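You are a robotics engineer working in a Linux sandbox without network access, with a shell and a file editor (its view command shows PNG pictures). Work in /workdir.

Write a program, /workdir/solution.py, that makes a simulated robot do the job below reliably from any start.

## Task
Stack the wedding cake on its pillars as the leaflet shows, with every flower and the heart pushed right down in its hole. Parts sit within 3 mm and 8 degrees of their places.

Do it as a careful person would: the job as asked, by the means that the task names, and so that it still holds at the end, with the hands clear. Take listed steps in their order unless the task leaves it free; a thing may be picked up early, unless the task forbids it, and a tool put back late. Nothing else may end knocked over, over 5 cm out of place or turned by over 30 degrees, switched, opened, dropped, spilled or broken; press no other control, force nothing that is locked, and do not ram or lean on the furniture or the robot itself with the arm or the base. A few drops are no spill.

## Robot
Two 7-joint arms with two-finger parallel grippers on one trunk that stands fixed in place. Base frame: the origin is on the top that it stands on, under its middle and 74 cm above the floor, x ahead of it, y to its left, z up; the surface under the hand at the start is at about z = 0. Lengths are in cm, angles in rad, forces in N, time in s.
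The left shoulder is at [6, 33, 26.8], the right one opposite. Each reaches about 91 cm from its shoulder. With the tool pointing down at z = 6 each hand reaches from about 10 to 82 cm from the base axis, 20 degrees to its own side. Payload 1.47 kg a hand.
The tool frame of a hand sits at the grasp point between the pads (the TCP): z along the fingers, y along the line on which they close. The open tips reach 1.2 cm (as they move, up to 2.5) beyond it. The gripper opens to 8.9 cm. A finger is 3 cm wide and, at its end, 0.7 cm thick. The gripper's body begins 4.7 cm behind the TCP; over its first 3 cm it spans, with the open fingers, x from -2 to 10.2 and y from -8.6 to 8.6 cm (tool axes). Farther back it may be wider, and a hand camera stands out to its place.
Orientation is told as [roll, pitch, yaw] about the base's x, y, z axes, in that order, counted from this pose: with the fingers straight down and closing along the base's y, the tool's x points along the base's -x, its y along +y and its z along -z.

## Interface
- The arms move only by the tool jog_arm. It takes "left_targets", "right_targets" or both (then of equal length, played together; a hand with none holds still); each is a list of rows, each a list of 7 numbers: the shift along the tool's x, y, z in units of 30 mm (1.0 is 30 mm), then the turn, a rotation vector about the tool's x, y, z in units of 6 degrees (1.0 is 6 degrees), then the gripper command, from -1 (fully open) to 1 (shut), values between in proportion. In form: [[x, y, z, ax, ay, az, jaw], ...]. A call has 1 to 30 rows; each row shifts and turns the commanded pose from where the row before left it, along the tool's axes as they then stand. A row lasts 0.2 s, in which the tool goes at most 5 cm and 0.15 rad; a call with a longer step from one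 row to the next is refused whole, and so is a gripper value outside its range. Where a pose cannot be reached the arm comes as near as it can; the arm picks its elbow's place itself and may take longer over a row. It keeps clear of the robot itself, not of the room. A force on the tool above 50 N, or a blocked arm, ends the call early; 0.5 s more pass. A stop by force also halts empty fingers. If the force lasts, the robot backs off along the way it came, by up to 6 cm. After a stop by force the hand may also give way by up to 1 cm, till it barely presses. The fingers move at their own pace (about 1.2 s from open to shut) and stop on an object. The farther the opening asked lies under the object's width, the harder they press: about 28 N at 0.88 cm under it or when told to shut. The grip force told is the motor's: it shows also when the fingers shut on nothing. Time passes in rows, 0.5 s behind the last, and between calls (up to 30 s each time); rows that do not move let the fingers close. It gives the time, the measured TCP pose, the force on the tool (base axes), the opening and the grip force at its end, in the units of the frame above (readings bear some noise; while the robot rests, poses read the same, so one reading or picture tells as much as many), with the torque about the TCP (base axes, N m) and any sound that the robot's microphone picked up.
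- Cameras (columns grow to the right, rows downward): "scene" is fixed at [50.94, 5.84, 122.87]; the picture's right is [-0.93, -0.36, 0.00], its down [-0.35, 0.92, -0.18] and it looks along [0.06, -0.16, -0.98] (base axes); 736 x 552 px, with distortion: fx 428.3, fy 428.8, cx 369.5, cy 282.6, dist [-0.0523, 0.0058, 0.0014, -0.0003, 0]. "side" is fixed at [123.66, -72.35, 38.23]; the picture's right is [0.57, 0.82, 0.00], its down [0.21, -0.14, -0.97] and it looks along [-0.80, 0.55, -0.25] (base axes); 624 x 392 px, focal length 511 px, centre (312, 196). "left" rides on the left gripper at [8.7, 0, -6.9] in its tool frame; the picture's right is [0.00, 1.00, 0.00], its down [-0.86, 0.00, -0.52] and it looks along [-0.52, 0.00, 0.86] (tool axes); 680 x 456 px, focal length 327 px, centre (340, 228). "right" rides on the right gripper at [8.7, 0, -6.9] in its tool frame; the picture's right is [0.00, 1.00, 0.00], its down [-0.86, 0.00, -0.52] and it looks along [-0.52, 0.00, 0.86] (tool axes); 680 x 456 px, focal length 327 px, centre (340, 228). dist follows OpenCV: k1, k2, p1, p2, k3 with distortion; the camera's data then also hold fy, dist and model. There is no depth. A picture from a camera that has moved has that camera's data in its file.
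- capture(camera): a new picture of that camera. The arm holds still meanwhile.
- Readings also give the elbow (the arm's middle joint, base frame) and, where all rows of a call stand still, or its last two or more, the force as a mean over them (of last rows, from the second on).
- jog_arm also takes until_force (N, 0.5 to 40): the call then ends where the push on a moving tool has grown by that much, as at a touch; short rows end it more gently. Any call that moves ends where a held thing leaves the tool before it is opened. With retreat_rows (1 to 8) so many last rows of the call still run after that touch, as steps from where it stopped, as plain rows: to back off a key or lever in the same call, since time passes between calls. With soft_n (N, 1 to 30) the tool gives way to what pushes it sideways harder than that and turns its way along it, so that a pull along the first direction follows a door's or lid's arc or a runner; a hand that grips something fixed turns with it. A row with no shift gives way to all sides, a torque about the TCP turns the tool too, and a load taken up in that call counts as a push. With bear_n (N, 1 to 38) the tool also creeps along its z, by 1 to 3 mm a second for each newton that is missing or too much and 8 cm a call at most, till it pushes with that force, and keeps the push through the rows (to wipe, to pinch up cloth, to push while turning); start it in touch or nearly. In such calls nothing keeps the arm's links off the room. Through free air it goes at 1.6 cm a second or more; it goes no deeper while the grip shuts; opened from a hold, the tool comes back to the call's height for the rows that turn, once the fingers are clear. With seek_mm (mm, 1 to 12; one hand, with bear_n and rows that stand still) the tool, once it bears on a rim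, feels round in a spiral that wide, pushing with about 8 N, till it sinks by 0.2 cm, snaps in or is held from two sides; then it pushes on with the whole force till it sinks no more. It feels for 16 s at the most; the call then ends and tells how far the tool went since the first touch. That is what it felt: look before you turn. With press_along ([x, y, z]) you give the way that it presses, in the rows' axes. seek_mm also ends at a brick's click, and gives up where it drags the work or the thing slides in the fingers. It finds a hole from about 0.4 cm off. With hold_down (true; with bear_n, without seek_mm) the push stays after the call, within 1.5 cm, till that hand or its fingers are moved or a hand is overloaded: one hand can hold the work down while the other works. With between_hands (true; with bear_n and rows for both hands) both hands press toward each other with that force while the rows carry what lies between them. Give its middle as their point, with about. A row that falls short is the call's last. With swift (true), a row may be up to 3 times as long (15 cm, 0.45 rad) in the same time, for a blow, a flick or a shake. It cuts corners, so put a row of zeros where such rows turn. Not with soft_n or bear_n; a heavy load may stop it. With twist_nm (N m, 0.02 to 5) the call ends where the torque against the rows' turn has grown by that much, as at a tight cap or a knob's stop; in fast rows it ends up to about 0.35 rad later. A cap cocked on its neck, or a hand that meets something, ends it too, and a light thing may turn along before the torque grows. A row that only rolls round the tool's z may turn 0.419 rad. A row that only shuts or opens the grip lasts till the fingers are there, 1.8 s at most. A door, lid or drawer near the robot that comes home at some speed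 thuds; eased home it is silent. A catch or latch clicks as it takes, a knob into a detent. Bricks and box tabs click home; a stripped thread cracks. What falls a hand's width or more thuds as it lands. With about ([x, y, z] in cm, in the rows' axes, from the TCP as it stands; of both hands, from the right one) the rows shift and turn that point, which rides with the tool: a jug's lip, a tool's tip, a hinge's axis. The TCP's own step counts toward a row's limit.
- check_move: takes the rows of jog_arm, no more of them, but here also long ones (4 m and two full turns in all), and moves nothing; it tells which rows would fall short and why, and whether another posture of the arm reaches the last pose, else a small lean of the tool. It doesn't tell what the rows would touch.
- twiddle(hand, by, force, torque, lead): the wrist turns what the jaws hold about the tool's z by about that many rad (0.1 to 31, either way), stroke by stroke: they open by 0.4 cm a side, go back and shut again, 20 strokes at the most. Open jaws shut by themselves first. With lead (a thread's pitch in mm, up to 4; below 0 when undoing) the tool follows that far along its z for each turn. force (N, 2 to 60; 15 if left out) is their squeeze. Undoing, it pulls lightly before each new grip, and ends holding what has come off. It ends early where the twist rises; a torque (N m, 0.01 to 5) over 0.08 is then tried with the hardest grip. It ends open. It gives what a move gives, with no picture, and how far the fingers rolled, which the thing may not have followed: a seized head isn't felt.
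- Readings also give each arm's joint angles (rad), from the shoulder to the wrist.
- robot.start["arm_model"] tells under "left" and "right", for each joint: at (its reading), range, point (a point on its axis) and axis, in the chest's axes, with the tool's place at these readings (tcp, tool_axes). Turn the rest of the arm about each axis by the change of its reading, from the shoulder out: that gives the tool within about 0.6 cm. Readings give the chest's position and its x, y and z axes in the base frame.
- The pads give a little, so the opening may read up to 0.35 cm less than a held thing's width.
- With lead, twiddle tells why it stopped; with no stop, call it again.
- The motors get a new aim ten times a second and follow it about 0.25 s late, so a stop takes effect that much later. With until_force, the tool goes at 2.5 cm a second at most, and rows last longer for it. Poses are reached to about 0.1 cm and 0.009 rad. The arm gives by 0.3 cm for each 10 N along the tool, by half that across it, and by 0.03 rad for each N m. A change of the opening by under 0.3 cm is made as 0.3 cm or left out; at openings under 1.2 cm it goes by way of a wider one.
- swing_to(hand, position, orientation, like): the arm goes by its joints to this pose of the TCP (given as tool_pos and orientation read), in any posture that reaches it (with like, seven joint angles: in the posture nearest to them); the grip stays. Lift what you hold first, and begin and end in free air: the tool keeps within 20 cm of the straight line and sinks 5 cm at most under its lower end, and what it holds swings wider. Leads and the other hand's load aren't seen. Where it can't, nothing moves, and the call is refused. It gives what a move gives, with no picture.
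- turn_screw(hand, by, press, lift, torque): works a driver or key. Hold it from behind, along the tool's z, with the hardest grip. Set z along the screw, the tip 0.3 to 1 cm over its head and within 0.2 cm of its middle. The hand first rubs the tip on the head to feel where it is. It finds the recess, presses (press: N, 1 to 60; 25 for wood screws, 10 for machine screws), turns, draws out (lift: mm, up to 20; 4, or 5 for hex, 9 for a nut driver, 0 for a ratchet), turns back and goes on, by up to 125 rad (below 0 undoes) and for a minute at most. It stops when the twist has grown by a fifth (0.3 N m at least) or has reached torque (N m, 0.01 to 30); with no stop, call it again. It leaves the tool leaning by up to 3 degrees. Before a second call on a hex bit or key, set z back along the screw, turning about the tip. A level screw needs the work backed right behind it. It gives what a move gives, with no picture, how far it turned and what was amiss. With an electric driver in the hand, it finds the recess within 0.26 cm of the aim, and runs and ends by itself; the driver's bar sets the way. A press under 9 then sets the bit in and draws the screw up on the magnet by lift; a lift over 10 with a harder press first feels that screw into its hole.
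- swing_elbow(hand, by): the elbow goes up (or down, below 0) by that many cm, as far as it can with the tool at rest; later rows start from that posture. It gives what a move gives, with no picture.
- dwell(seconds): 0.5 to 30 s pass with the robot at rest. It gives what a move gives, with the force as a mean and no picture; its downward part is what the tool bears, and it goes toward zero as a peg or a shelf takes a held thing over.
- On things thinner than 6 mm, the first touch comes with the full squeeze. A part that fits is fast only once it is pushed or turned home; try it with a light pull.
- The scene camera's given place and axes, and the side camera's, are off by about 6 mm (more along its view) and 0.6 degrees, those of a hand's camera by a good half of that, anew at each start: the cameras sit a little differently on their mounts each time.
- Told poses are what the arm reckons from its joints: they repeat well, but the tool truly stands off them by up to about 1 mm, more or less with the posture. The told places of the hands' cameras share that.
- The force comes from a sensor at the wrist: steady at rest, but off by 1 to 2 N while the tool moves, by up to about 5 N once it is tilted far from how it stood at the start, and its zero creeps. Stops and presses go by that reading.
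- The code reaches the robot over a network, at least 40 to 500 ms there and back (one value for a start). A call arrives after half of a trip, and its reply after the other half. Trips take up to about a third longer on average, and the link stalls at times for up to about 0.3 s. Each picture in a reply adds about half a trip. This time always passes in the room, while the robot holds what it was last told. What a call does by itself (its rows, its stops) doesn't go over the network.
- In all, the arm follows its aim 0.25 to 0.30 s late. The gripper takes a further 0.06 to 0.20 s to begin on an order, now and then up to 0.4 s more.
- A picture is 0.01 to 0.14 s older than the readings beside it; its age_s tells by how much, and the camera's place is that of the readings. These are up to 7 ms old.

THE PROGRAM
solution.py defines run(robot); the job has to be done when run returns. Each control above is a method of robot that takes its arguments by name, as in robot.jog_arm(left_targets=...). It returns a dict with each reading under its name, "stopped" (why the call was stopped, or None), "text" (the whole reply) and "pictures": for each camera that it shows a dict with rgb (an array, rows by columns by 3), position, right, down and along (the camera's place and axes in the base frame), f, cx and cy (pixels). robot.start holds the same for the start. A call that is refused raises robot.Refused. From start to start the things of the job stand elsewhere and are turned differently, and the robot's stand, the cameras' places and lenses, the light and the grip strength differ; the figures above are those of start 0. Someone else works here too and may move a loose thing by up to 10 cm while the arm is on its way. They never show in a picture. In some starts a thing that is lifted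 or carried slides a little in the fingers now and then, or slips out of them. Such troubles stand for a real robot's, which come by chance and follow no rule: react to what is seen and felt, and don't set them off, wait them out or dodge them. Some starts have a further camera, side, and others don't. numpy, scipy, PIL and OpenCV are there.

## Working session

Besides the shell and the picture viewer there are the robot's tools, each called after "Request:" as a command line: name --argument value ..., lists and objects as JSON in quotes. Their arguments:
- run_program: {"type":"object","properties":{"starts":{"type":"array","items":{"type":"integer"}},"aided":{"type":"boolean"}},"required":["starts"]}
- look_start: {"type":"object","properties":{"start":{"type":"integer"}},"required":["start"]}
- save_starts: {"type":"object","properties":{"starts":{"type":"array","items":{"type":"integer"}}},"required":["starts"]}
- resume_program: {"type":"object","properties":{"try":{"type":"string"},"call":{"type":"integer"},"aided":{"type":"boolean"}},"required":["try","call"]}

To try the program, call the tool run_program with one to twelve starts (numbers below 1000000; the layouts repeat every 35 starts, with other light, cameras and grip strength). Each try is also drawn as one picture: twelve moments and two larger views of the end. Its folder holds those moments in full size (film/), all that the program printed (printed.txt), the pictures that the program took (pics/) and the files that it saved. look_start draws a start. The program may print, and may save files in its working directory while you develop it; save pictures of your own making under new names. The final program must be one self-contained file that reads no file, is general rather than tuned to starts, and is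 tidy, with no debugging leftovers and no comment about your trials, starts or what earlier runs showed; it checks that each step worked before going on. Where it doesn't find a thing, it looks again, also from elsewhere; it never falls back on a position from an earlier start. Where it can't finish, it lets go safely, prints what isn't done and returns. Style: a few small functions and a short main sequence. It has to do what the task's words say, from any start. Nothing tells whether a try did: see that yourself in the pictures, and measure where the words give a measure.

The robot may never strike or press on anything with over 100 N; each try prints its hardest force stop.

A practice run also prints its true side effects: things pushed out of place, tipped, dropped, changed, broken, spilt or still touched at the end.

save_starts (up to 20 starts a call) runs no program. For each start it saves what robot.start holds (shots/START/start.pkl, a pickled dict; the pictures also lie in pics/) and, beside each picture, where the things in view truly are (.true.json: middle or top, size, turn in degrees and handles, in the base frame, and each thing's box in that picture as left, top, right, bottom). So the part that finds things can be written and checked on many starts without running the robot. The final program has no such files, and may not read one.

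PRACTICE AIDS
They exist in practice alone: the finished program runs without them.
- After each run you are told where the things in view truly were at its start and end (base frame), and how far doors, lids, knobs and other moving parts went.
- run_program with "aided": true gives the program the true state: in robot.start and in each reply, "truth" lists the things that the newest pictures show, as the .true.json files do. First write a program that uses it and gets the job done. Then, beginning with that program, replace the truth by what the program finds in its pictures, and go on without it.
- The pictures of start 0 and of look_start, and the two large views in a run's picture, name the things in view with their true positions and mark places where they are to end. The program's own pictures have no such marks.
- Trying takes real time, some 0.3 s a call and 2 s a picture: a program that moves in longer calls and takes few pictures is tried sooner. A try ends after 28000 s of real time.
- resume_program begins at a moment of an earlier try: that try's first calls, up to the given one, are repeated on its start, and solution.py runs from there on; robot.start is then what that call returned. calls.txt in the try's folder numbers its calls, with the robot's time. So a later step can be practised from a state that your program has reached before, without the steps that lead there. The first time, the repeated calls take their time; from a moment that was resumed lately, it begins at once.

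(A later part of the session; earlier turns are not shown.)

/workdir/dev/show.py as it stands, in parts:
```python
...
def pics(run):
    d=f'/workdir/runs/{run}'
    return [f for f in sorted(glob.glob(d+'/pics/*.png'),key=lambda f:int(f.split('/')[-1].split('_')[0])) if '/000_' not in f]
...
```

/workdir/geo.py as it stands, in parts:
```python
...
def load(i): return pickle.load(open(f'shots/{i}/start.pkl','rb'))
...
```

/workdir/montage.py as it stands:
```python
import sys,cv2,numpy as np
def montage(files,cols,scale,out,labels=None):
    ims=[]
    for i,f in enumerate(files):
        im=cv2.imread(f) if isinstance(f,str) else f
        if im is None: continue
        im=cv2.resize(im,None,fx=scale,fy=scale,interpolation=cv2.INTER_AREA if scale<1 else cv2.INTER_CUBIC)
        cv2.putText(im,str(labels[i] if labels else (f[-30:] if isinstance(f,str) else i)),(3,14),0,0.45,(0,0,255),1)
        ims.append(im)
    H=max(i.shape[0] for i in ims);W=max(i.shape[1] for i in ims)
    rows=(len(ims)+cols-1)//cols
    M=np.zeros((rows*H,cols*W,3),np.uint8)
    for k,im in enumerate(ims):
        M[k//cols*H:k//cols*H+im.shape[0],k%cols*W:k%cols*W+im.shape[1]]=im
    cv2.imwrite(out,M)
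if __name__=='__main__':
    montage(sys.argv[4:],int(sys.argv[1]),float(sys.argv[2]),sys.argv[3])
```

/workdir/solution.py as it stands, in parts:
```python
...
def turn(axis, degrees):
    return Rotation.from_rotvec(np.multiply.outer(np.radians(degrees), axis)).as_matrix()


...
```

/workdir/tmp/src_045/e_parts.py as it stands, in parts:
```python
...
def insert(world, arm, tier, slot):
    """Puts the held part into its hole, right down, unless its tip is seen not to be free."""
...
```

View /workdir/tmp/m.png

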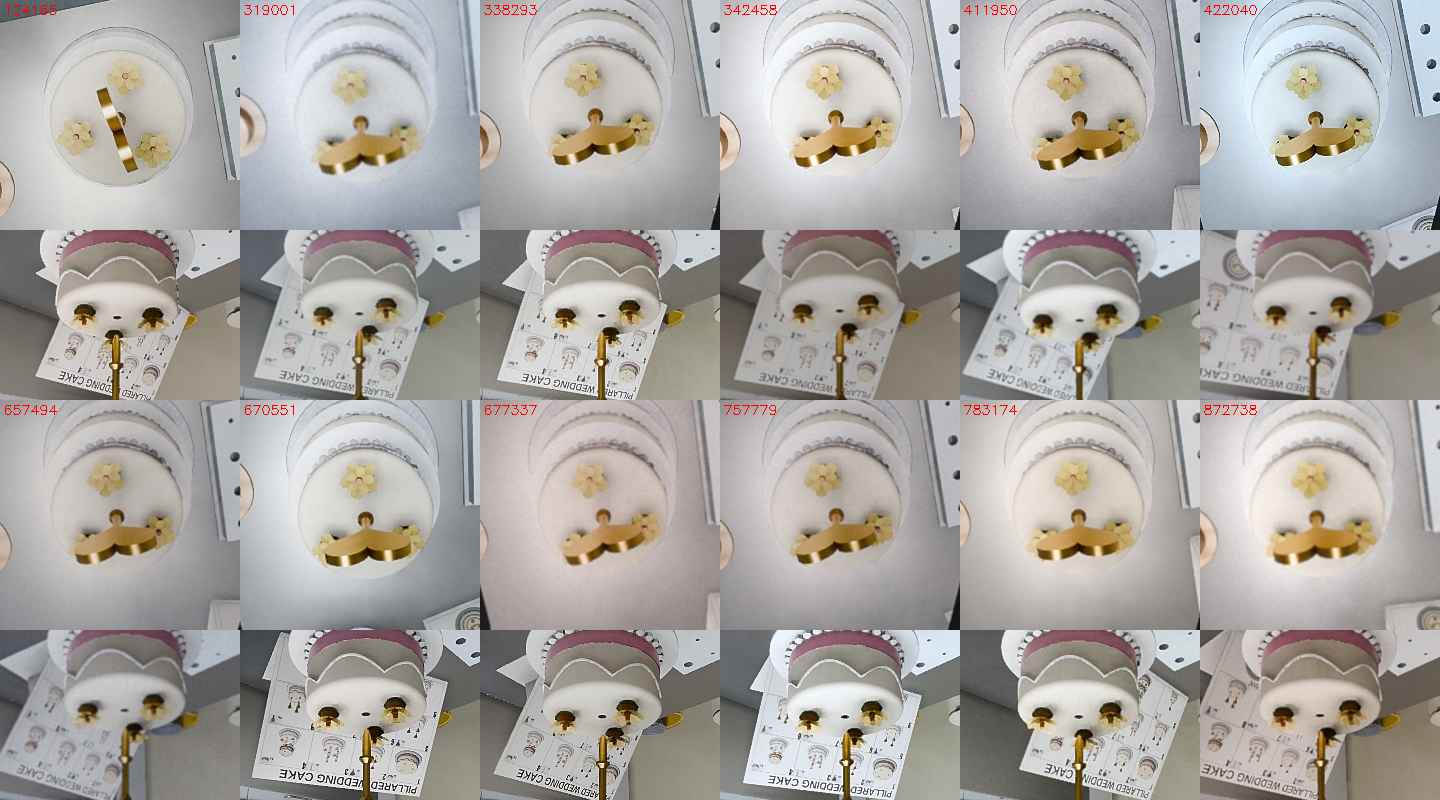

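```bash
cd /workdir && ls runs/045_start319001 runs/045_start319001/film && head -30 runs/045_start319001/calls.txt && for d in runs/045_*; do echo $d $(grep -ci "left the tool" $d/calls.txt) $(grep -ci "refus" $d/calls.txt) $(grep -ci "thud" $d/calls.txt); done; cat dev/show.py | head -40
```

```text
runs/045_start319001:
calls.txt
film
film.png
pics
printed.txt
solution.py

runs/045_start319001/film:
00_0s.png
01_30s.png
02_70s.png
03_91s.png
04_118s.png
05_150s.png
06_220s.png
07_272s.png
08_341s.png
09_425s.png
10_600s.png
11_699s.png
1 2.4 s jog_arm
2 6.1 s swing_to
3 6.2 s capture
4 10.2 s swing_to
5 10.4 s capture
6 13.8 s swing_to
7 13.9 s capture
8 16.4 s swing_to
9 16.6 s capture
10 18.6 s swing_to
11 18.7 s capture
12 22.0 s swing_to
13 22.2 s capture
14 25.3 s swing_to
15 25.5 s capture
16 30.5 s swing_to
17 30.6 s capture
18 33.8 s swing_to
19 33.9 s capture
20 37.3 s swing_to
21 37.4 s capture
22 42.7 s swing_to
23 42.9 s capture
24 46.3 s swing_to
25 46.5 s capture
26 51.8 s jog_arm
27 53.3 s swing_to
28 54.8 s swing_to
29 55.0 s capture
30 57.6 s jog_arm
runs/045_start124165 0 0 0
runs/045_start319001 0 0 0
runs/045_start338293 0 0 0
runs/045_start342458 0 0 0
runs/045_start411950 0 0 0
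runs/045_start422040 0 0 0
runs/045_start657494 0 0 0
runs/045_start670551 0 0 0
runs/045_start677337 0 0 0
runs/045_start757779 0 0 0
runs/045_start783174 0 0 0
runs/045_start872738 0 0 0
#!/usr/bin/env python3
# show.py RUN cols scale idx...   (idx = picture numbers pN as in the log, 1-based; optional crop x0:y0:x1:y1 after @)
import sys,glob,cv2;sys.path.insert(0,'/workdir')
from montage import montage
def pics(run):
    d=f'/workdir/runs/{run}'
    return [f for f in sorted(glob.glob(d+'/pics/*.png'),key=lambda f:int(f.split('/')[-1].split('_')[0])) if '/000_' not in f]
if __name__=='__main__':
    ims=[];lab=[];run=sys.argv[1]
    for a in sys.argv[4:]:
        a,_,c=a.partition('@')
        if '/' in a: run,a=a.split('/')
        f=pics(run)[int(a)-1 if int(a)>0 else int(a)];im=cv2.imread(f)
        if c: x0,y0,x1,y1=map(int,c.split(':'));im=im[y0:y1,x0:x1]
        ims.append(im);lab.append(f'{run} p{a} '+f.split('/')[-1])
    montage(ims,int(sys.argv[2]),float(sys.argv[3]),'/workdir/tmp/m.png',lab)
```

View /workdir/runs/045_start677337/film.png

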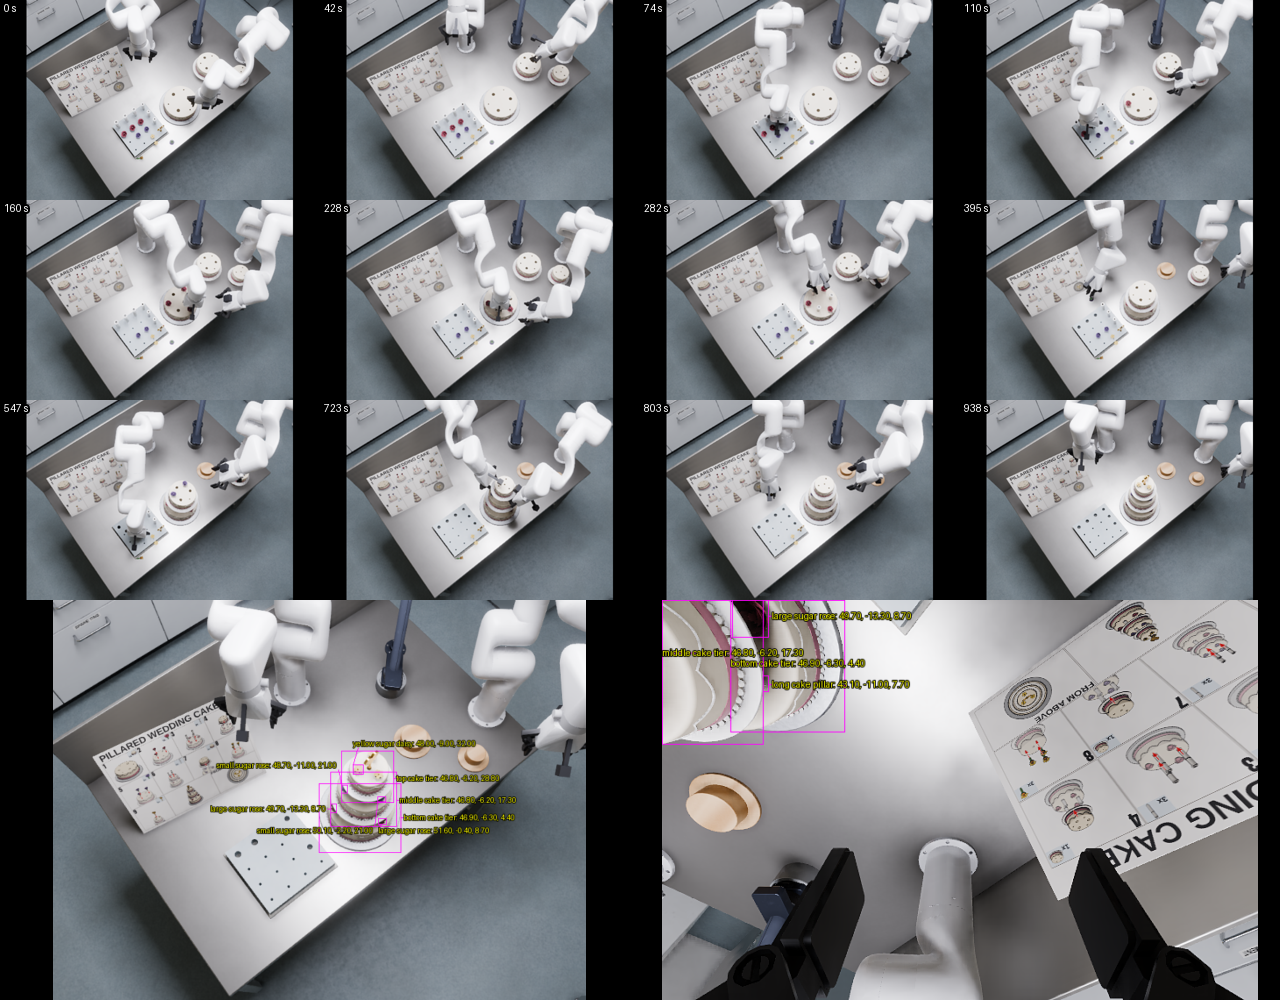

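```bash
cd /workdir && python3 - <<'EOF'
import glob,re
for d in sorted(glob.glob('runs/045_*')):
    c=[l.split() for l in open(d+'/calls.txt') if l[0].isdigit()]
    s=''.join(x[3][0] if x[3]!='check_move' else 'k' for x in c)
    print(d[14:],'dwells',s.count('d'),'checks',s.count('k'),[m.group(0) for m in re.finditer(r'jjdj+dj+',s)])
    if d[14:] in('319001','757779'): print(s)
EOF
ls runs/045_start319001/pics | grep png | tr '\n' ' '
```

```text
124165 dwells 4 checks 2 ['jjdjjdjjjjj', 'jjdjjdjjjjj']
319001 dwells 4 checks 2 ['jjdjjdjjjjj', 'jjdjjdjjjjj']
jscscscscscscscscscscscscjsscjjjsssccjjjjcsscjjjsssccjjjjcsscjjjsssccjjjjjcjsscjjjsssccjjjjcsscjjjsssccjjjjcsscjjjsssccjjjjcjscjjsssskccjjdjjdjjjjjsjscsjscscscscscjsscjjjssjjjscscscjscjjjsssccjjjssssssccjjjjcjssjjjsscjjjsssccjjjjcjsjjjsscjjjsssccjjjjcjsjjjsscjjjsssccjjjjcsscjjjsssccjjjjcsscjjjsssccjjjjcjscjjssskccjjdjjdjjjjjsjscjscjjjsssccjjjjcsscjjjsssccjjjjcsscjjjsssccjjjjcjsjjjsscjjjsssccjjjjcjscss
338293 dwells 4 checks 2 ['jjdjjdjjjjj', 'jjdjjdjjjjj']
342458 dwells 4 checks 2 ['jjdjjdjjjjj', 'jjdjjdjjjjj']
411950 dwells 4 checks 2 ['jjdjjdjjjjj', 'jjdjjdjjjjj']
422040 dwells 4 checks 2 ['jjdjjdjjjjj', 'jjdjjdjjjjj']
657494 dwells 4 checks 2 ['jjdjjdjjjjj', 'jjdjjdjjjjj']
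670551 dwells 4 checks 2 ['jjdjjdjjjjj', 'jjdjjdjjjjj']
677337 dwells 4 checks 2 ['jjdjjdjjjjj', 'jjdjjdjjjjj']
757779 dwells 4 checks 2 ['jjdjjdjjjjj', 'jjdjjdjjjjj']
jscscscscscscscscscscscscjsscjjjsssccjjjjcsscjjjsssccjjjjcsscjjjsssccjjjjcjsscjjjsssccjjjjcsscjjjsssccjjjjcsscjjjsssccjjjjcjscjjsssskccjjdjjdjjjjjssjscjsscjjjsssccjjjjcsscjjjsssccjjjjcsscjjjsssccjjjjcjsscjjjssssccjjjjcsscjjjsssccscjjjjcsscjjjsssccjjjjcjscjjsssjjjskccjjdjjdjjjjjsjscsjscscscscscjscjjjsssssccjjjjcssscjjjsssccjjjjcsscjjjsssccjjjjcjsscjjjsssccjjjjcjscss
783174 dwells 4 checks 2 ['jjdjjdjjjjj', 'jjdjjdjjjjj']
872738 dwells 4 checks 2 ['jjdjjdjjjjj', 'jjdjjdjjjjj']
000_left.png 000_right.png 000_scene.png 000_side.png 004_right.png 006_left.png 009_right.png 011_right.png 013_right.png 016_left.png 018_left.png 021_left.png 023_left.png 026_right.png 029_right.png 031_right.png 036_right.png 045_right.png 046_left.png 052_right.png 056_right.png 066_right.png 067_left.png 073_right.png 077_right.png 086_right.png 087_left.png 094_right.png 098_right.png 107_right.png 108_left.png 114_right.png 117_right.png 126_right.png 127_left.png 133_right.png 136_right.png 144_right.png 145_left.png 151_right.png 154_right.png 163_left.png 164_right.png 182_left.png 186_right.png 189_right.png 191_right.png 193_right.png 195_right.png 200_right.png 211_right.png 213_right.png 215_right.png 219_right.png 227_right.png 228_left.png 241_right.png 242_left.png 247_right.png 257_right.png 264_right.png 265_left.png 271_right.png 279_right.png 287_right.png 288_left.png 293_right.png 302_right.png 309_right.png 310_left.png 315_right.png 319_right.png 326_right.png 327_left.png 332_right.png 335_right.png 343_right.png 344_left.png 349_right.png 352_right.png 360_left.png 361_right.png 377_left.png 380_right.png 388_right.png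 389_left.png 394_right.png 397_right.png 404_right.png 405_left.png 411_right.png 414_right.png 421_right.png 422_left.png 427_right.png 436_right.png 443_right.png 444_left.png 449_right.png 452_right.png 
```

```bash
cd /workdir && python3 - <<'EOF'
import sys,cv2;sys.path.insert(0,'.')
from montage import montage
d='runs/045_start319001/pics/'
n=['219_right','227_right','228_left','241_right','242_left','247_right']
montage([cv2.imread(d+x+'.png') for x in n],3,0.75,'tmp/m.png',n)
EOF
sed -n 188,216p runs/045_start319001/calls.txt | tr '\n' ';'
```

```text
188 333.5 s swing_to;189 335.8 s swing_to;190 341.3 s swing_to;191 341.4 s capture;192 341.7 s capture;193 343.9 s jog_arm;194 345.0 s jog_arm;195 345.9 s jog_arm;196 347.7 s swing_to;197 349.2 s swing_to;198 353.6 s swing_to;199 355.7 s swing_to;200 357.8 s swing_to;201 359.9 s swing_to;202 360.1 s capture;203 360.3 s capture;204 361.5 s jog_arm;205 363.1 s jog_arm;206 364.5 s jog_arm;207 365.6 s jog_arm;208 365.8 s capture;209 367.4 s jog_arm;210 368.8 s swing_to;211 372.7 s swing_to;212 375.3 s jog_arm;213 377.0 s jog_arm;214 378.8 s jog_arm;215 381.2 s swing_to;216 384.1 s swing_to;
```

View /workdir/tmp/m.png

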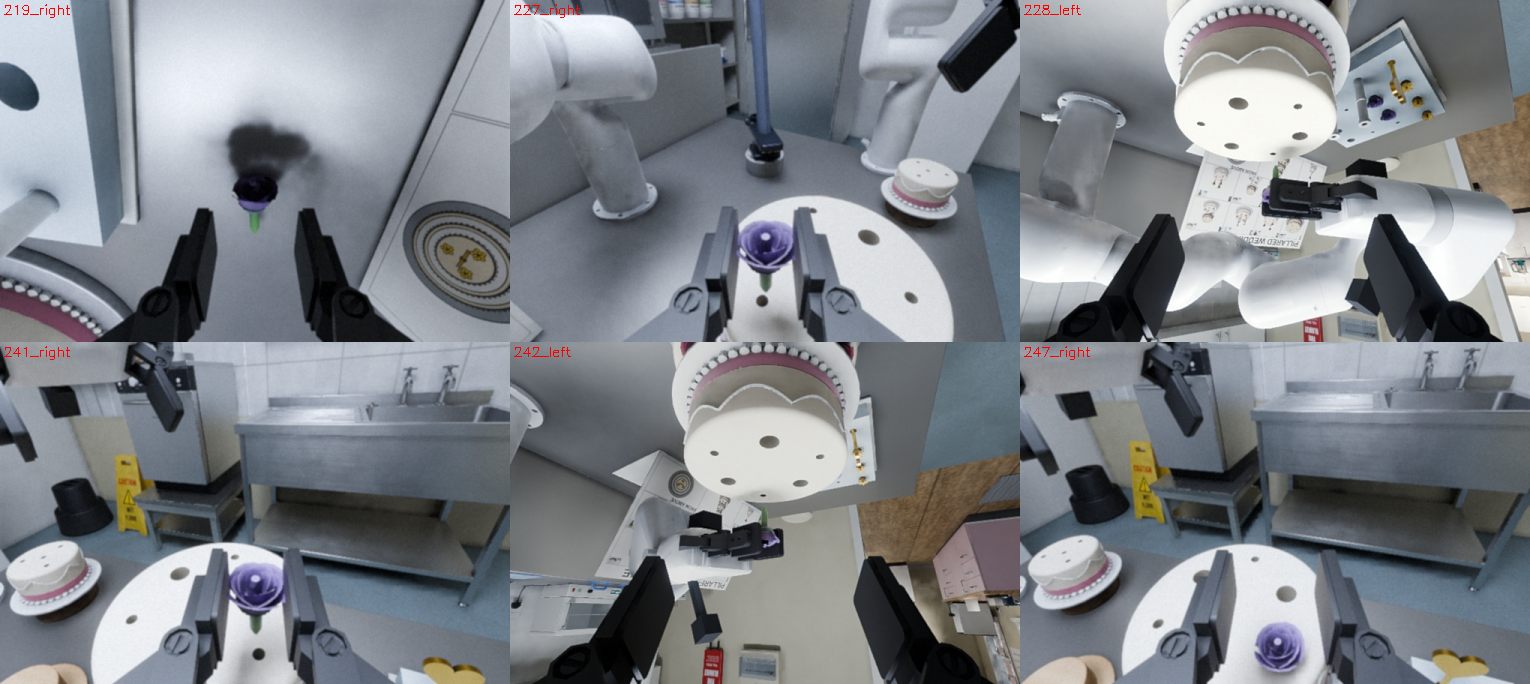

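```bash
cd /workdir && ls runs/045_start319001/pics | tail -8; cat runs/045_start319001/pics/452_right.json; python3 - <<'EOF'
import sys,glob,cv2,numpy as np;sys.path[:0]=['.','dev']
from show import pics
from montage import montage
ims=[];lab=[]
for d in sorted(glob.glob('runs/045_*'))[:12]:
    P=pics(d.split('/')[-1])
    ims.append(cv2.imread(P[-2]));lab.append(d[14:]+' '+P[-2].split('/')[-1])
montage(ims,4,0.55,'tmp/m.png',lab)
EOF
```

```text
443_right.json
443_right.png
444_left.json
444_left.png
449_right.json
449_right.png
452_right.json
452_right.png
{"position": [50.8, -3.32, 55.22], "right": [0.5574, -0.8303, 0.0019], "down": [-0.7935, -0.5319, 0.2956], "along": [-0.2444, -0.1663, -0.9553], "f": 327.3, "cx": 340.0, "cy": 228.0, "age_s": 0.111}
```

View /workdir/tmp/m.png

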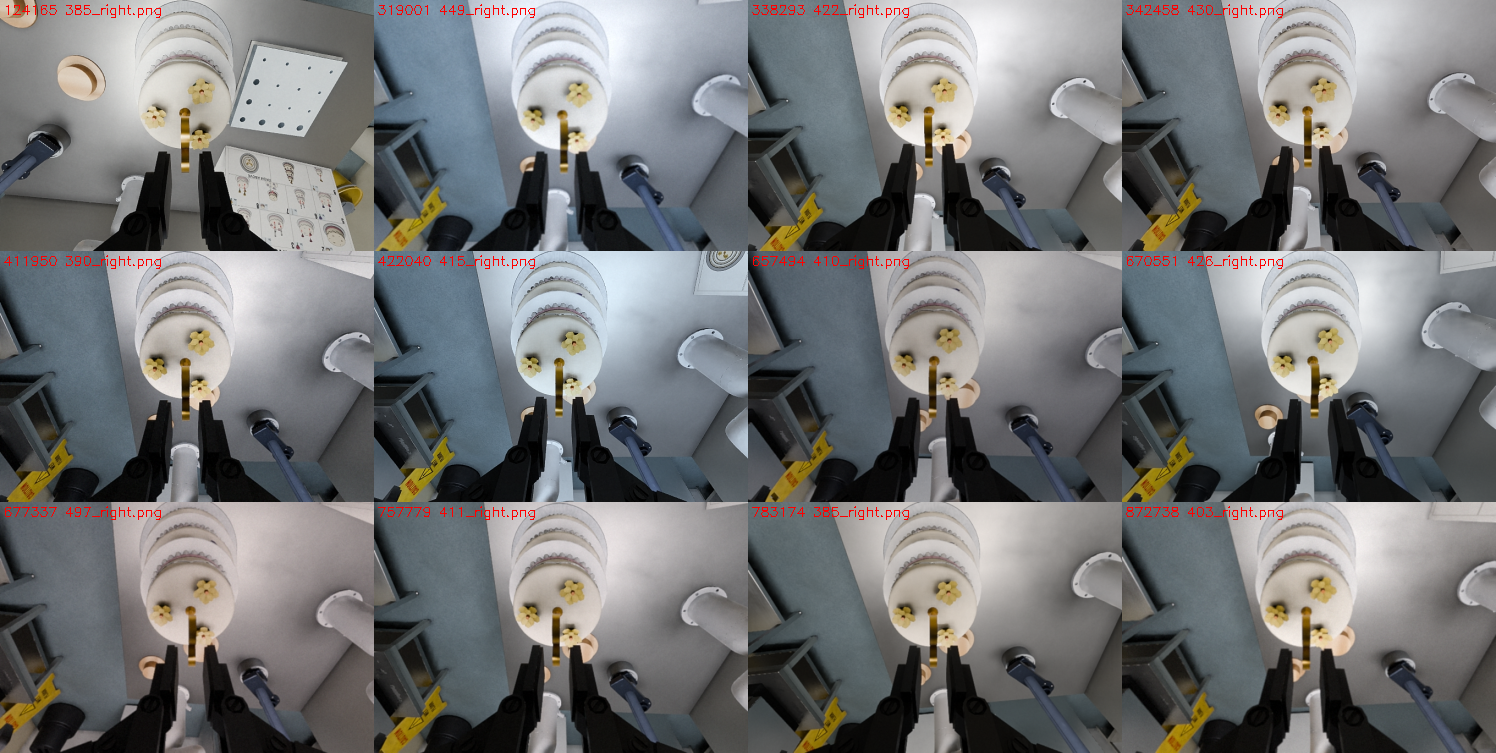

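```bash
cd /workdir && python3 - <<'EOF'
import sys,glob,json,numpy as np;sys.path[:0]=['.','dev']
from show import pics
import importlib.util
spec=importlib.util.spec_from_file_location('s','solution.py');S=importlib.util.module_from_spec(spec);spec.loader.exec_module(S)
def tcp(f):
    j=json.load(open(f[:-3]+'json'));A=np.array([-np.array(j['down']),j['right'],j['along']]).T
    R=A@S.turn(S.Y,S.CAMERA_SLANT);return np.array(j['position'])-R@S.CAMERA_AT,R
want=(8.7-7.45+13.1)+(6.9-6.55+11.5)+6.2-2.4-1.2
for d in sorted(glob.glob('runs/045_*')):
    P=[f for f in pics(d.split('/')[-1]) if 'right' in f]
    (p0,R0),(p1,R1)=tcp(P[-4]),tcp(P[-2])
    print(d[14:],'pick z %.2f  release z %.2f  heart above seated height by %.1f mm'%(p0[2]-4.5,p1[2]-4.5,10*(p1[2]-p0[2]-want)),'tilts',np.degrees(np.arccos(-np.array([R0[2,2],R1[2,2]]).clip(-1,1))).round(1))
EOF
cmp solution.py runs/045_start124165/solution.py && echo "final file is the one that was run"; grep -nE "open\(|pickle|truth|log\(|start [0-9]|TODO" solution.py
```

```text
124165 pick z 9.73  release z 38.51  heart above seated height by -0.2 mm tilts [0. 1.]
319001 pick z 9.74  release z 38.51  heart above seated height by -0.3 mm tilts [0.3 1.4]
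338293 pick z 9.73  release z 38.51  heart above seated height by -0.2 mm tilts [0.4 2.5]
342458 pick z 9.73  release z 38.51  heart above seated height by -0.1 mm tilts [0.6 1.2]
411950 pick z 9.71  release z 38.54  heart above seated height by 0.3 mm tilts [0.  1.6]
422040 pick z 9.77  release z 38.54  heart above seated height by -0.4 mm tilts [0.5 0.6]
657494 pick z 9.70  release z 38.46  heart above seated height by -0.4 mm tilts [0.4 1.2]
670551 pick z 9.72  release z 38.79  heart above seated height by 2.7 mm tilts [0.7 0.7]
677337 pick z 9.77  release z 38.53  heart above seated height by -0.4 mm tilts [0.  0.9]
757779 pick z 9.74  release z 38.51  heart above seated height by -0.3 mm tilts [0.  0.8]
783174 pick z 9.69  release z 38.54  heart above seated height by 0.5 mm tilts [0.5 0.7]
872738 pick z 9.78  release z 38.48  heart above seated height by -1.0 mm tilts [0.5 0.7]
final file is the one that was run
538:        self.shade = np.log(self.grey + 10)
575:        logs = np.log(self.rgb + 10)
```

```bash
cd /workdir && tail -26 runs/045_start670551/calls.txt | tr '\n' ';'; python3 - <<'EOF'
import sys,glob,cv2,numpy as np;sys.path[:0]=['.','dev']
from show import pics
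from montage import montage
ims=[];lab=[]
for r in ('045_start670551','045_start757779'):
    P=pics(r);print([p.split('/')[-1] for p in P[-7:]])
    for f in P[-5:]:
        ims.append(cv2.imread(f)[60:456,190:490]);lab.append(r[9:]+' '+f.split('/')[-1])
montage(ims,5,1.05,'tmp/m.png',lab)
EOF
```

```text
362 629.8 s capture;363 632.5 s jog_arm;364 634.0 s jog_arm;365 635.3 s jog_arm;366 636.7 s swing_to;367 639.1 s swing_to;368 640.6 s swing_to;369 640.8 s capture;370 641.1 s capture;371 642.3 s jog_arm;372 644.9 s jog_arm;373 646.1 s jog_arm;374 647.6 s jog_arm;375 648.9 s jog_arm;376 650.1 s jog_arm;377 650.3 s capture;378 651.8 s jog_arm;379 653.1 s swing_to;380 654.5 s swing_to;381 656.8 s jog_arm;382 657.7 s jog_arm;383 659.6 s jog_arm;384 662.3 s swing_to;385 662.5 s capture;386 664.9 s swing_to;387 668.3 s swing_to;['401_left.png', '406_right.png', '410_right.png', '417_right.png', '418_left.png', '426_right.png', '434_right.png']
['388_left.png', '394_right.png', '398_right.png', '405_right.png', '406_left.png', '411_right.png', '415_right.png']
```

View /workdir/tmp/m.png

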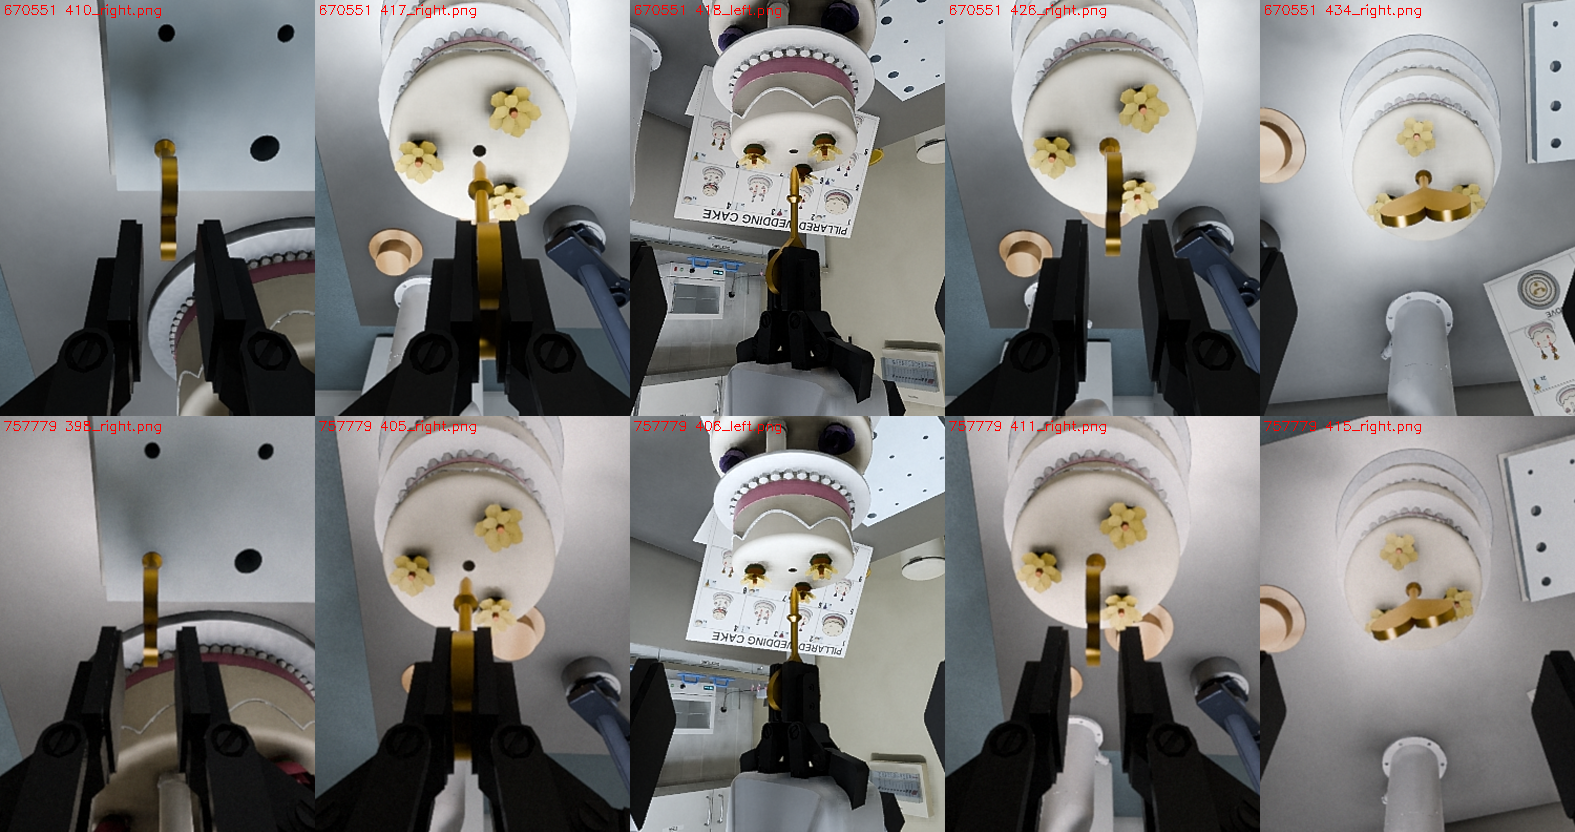

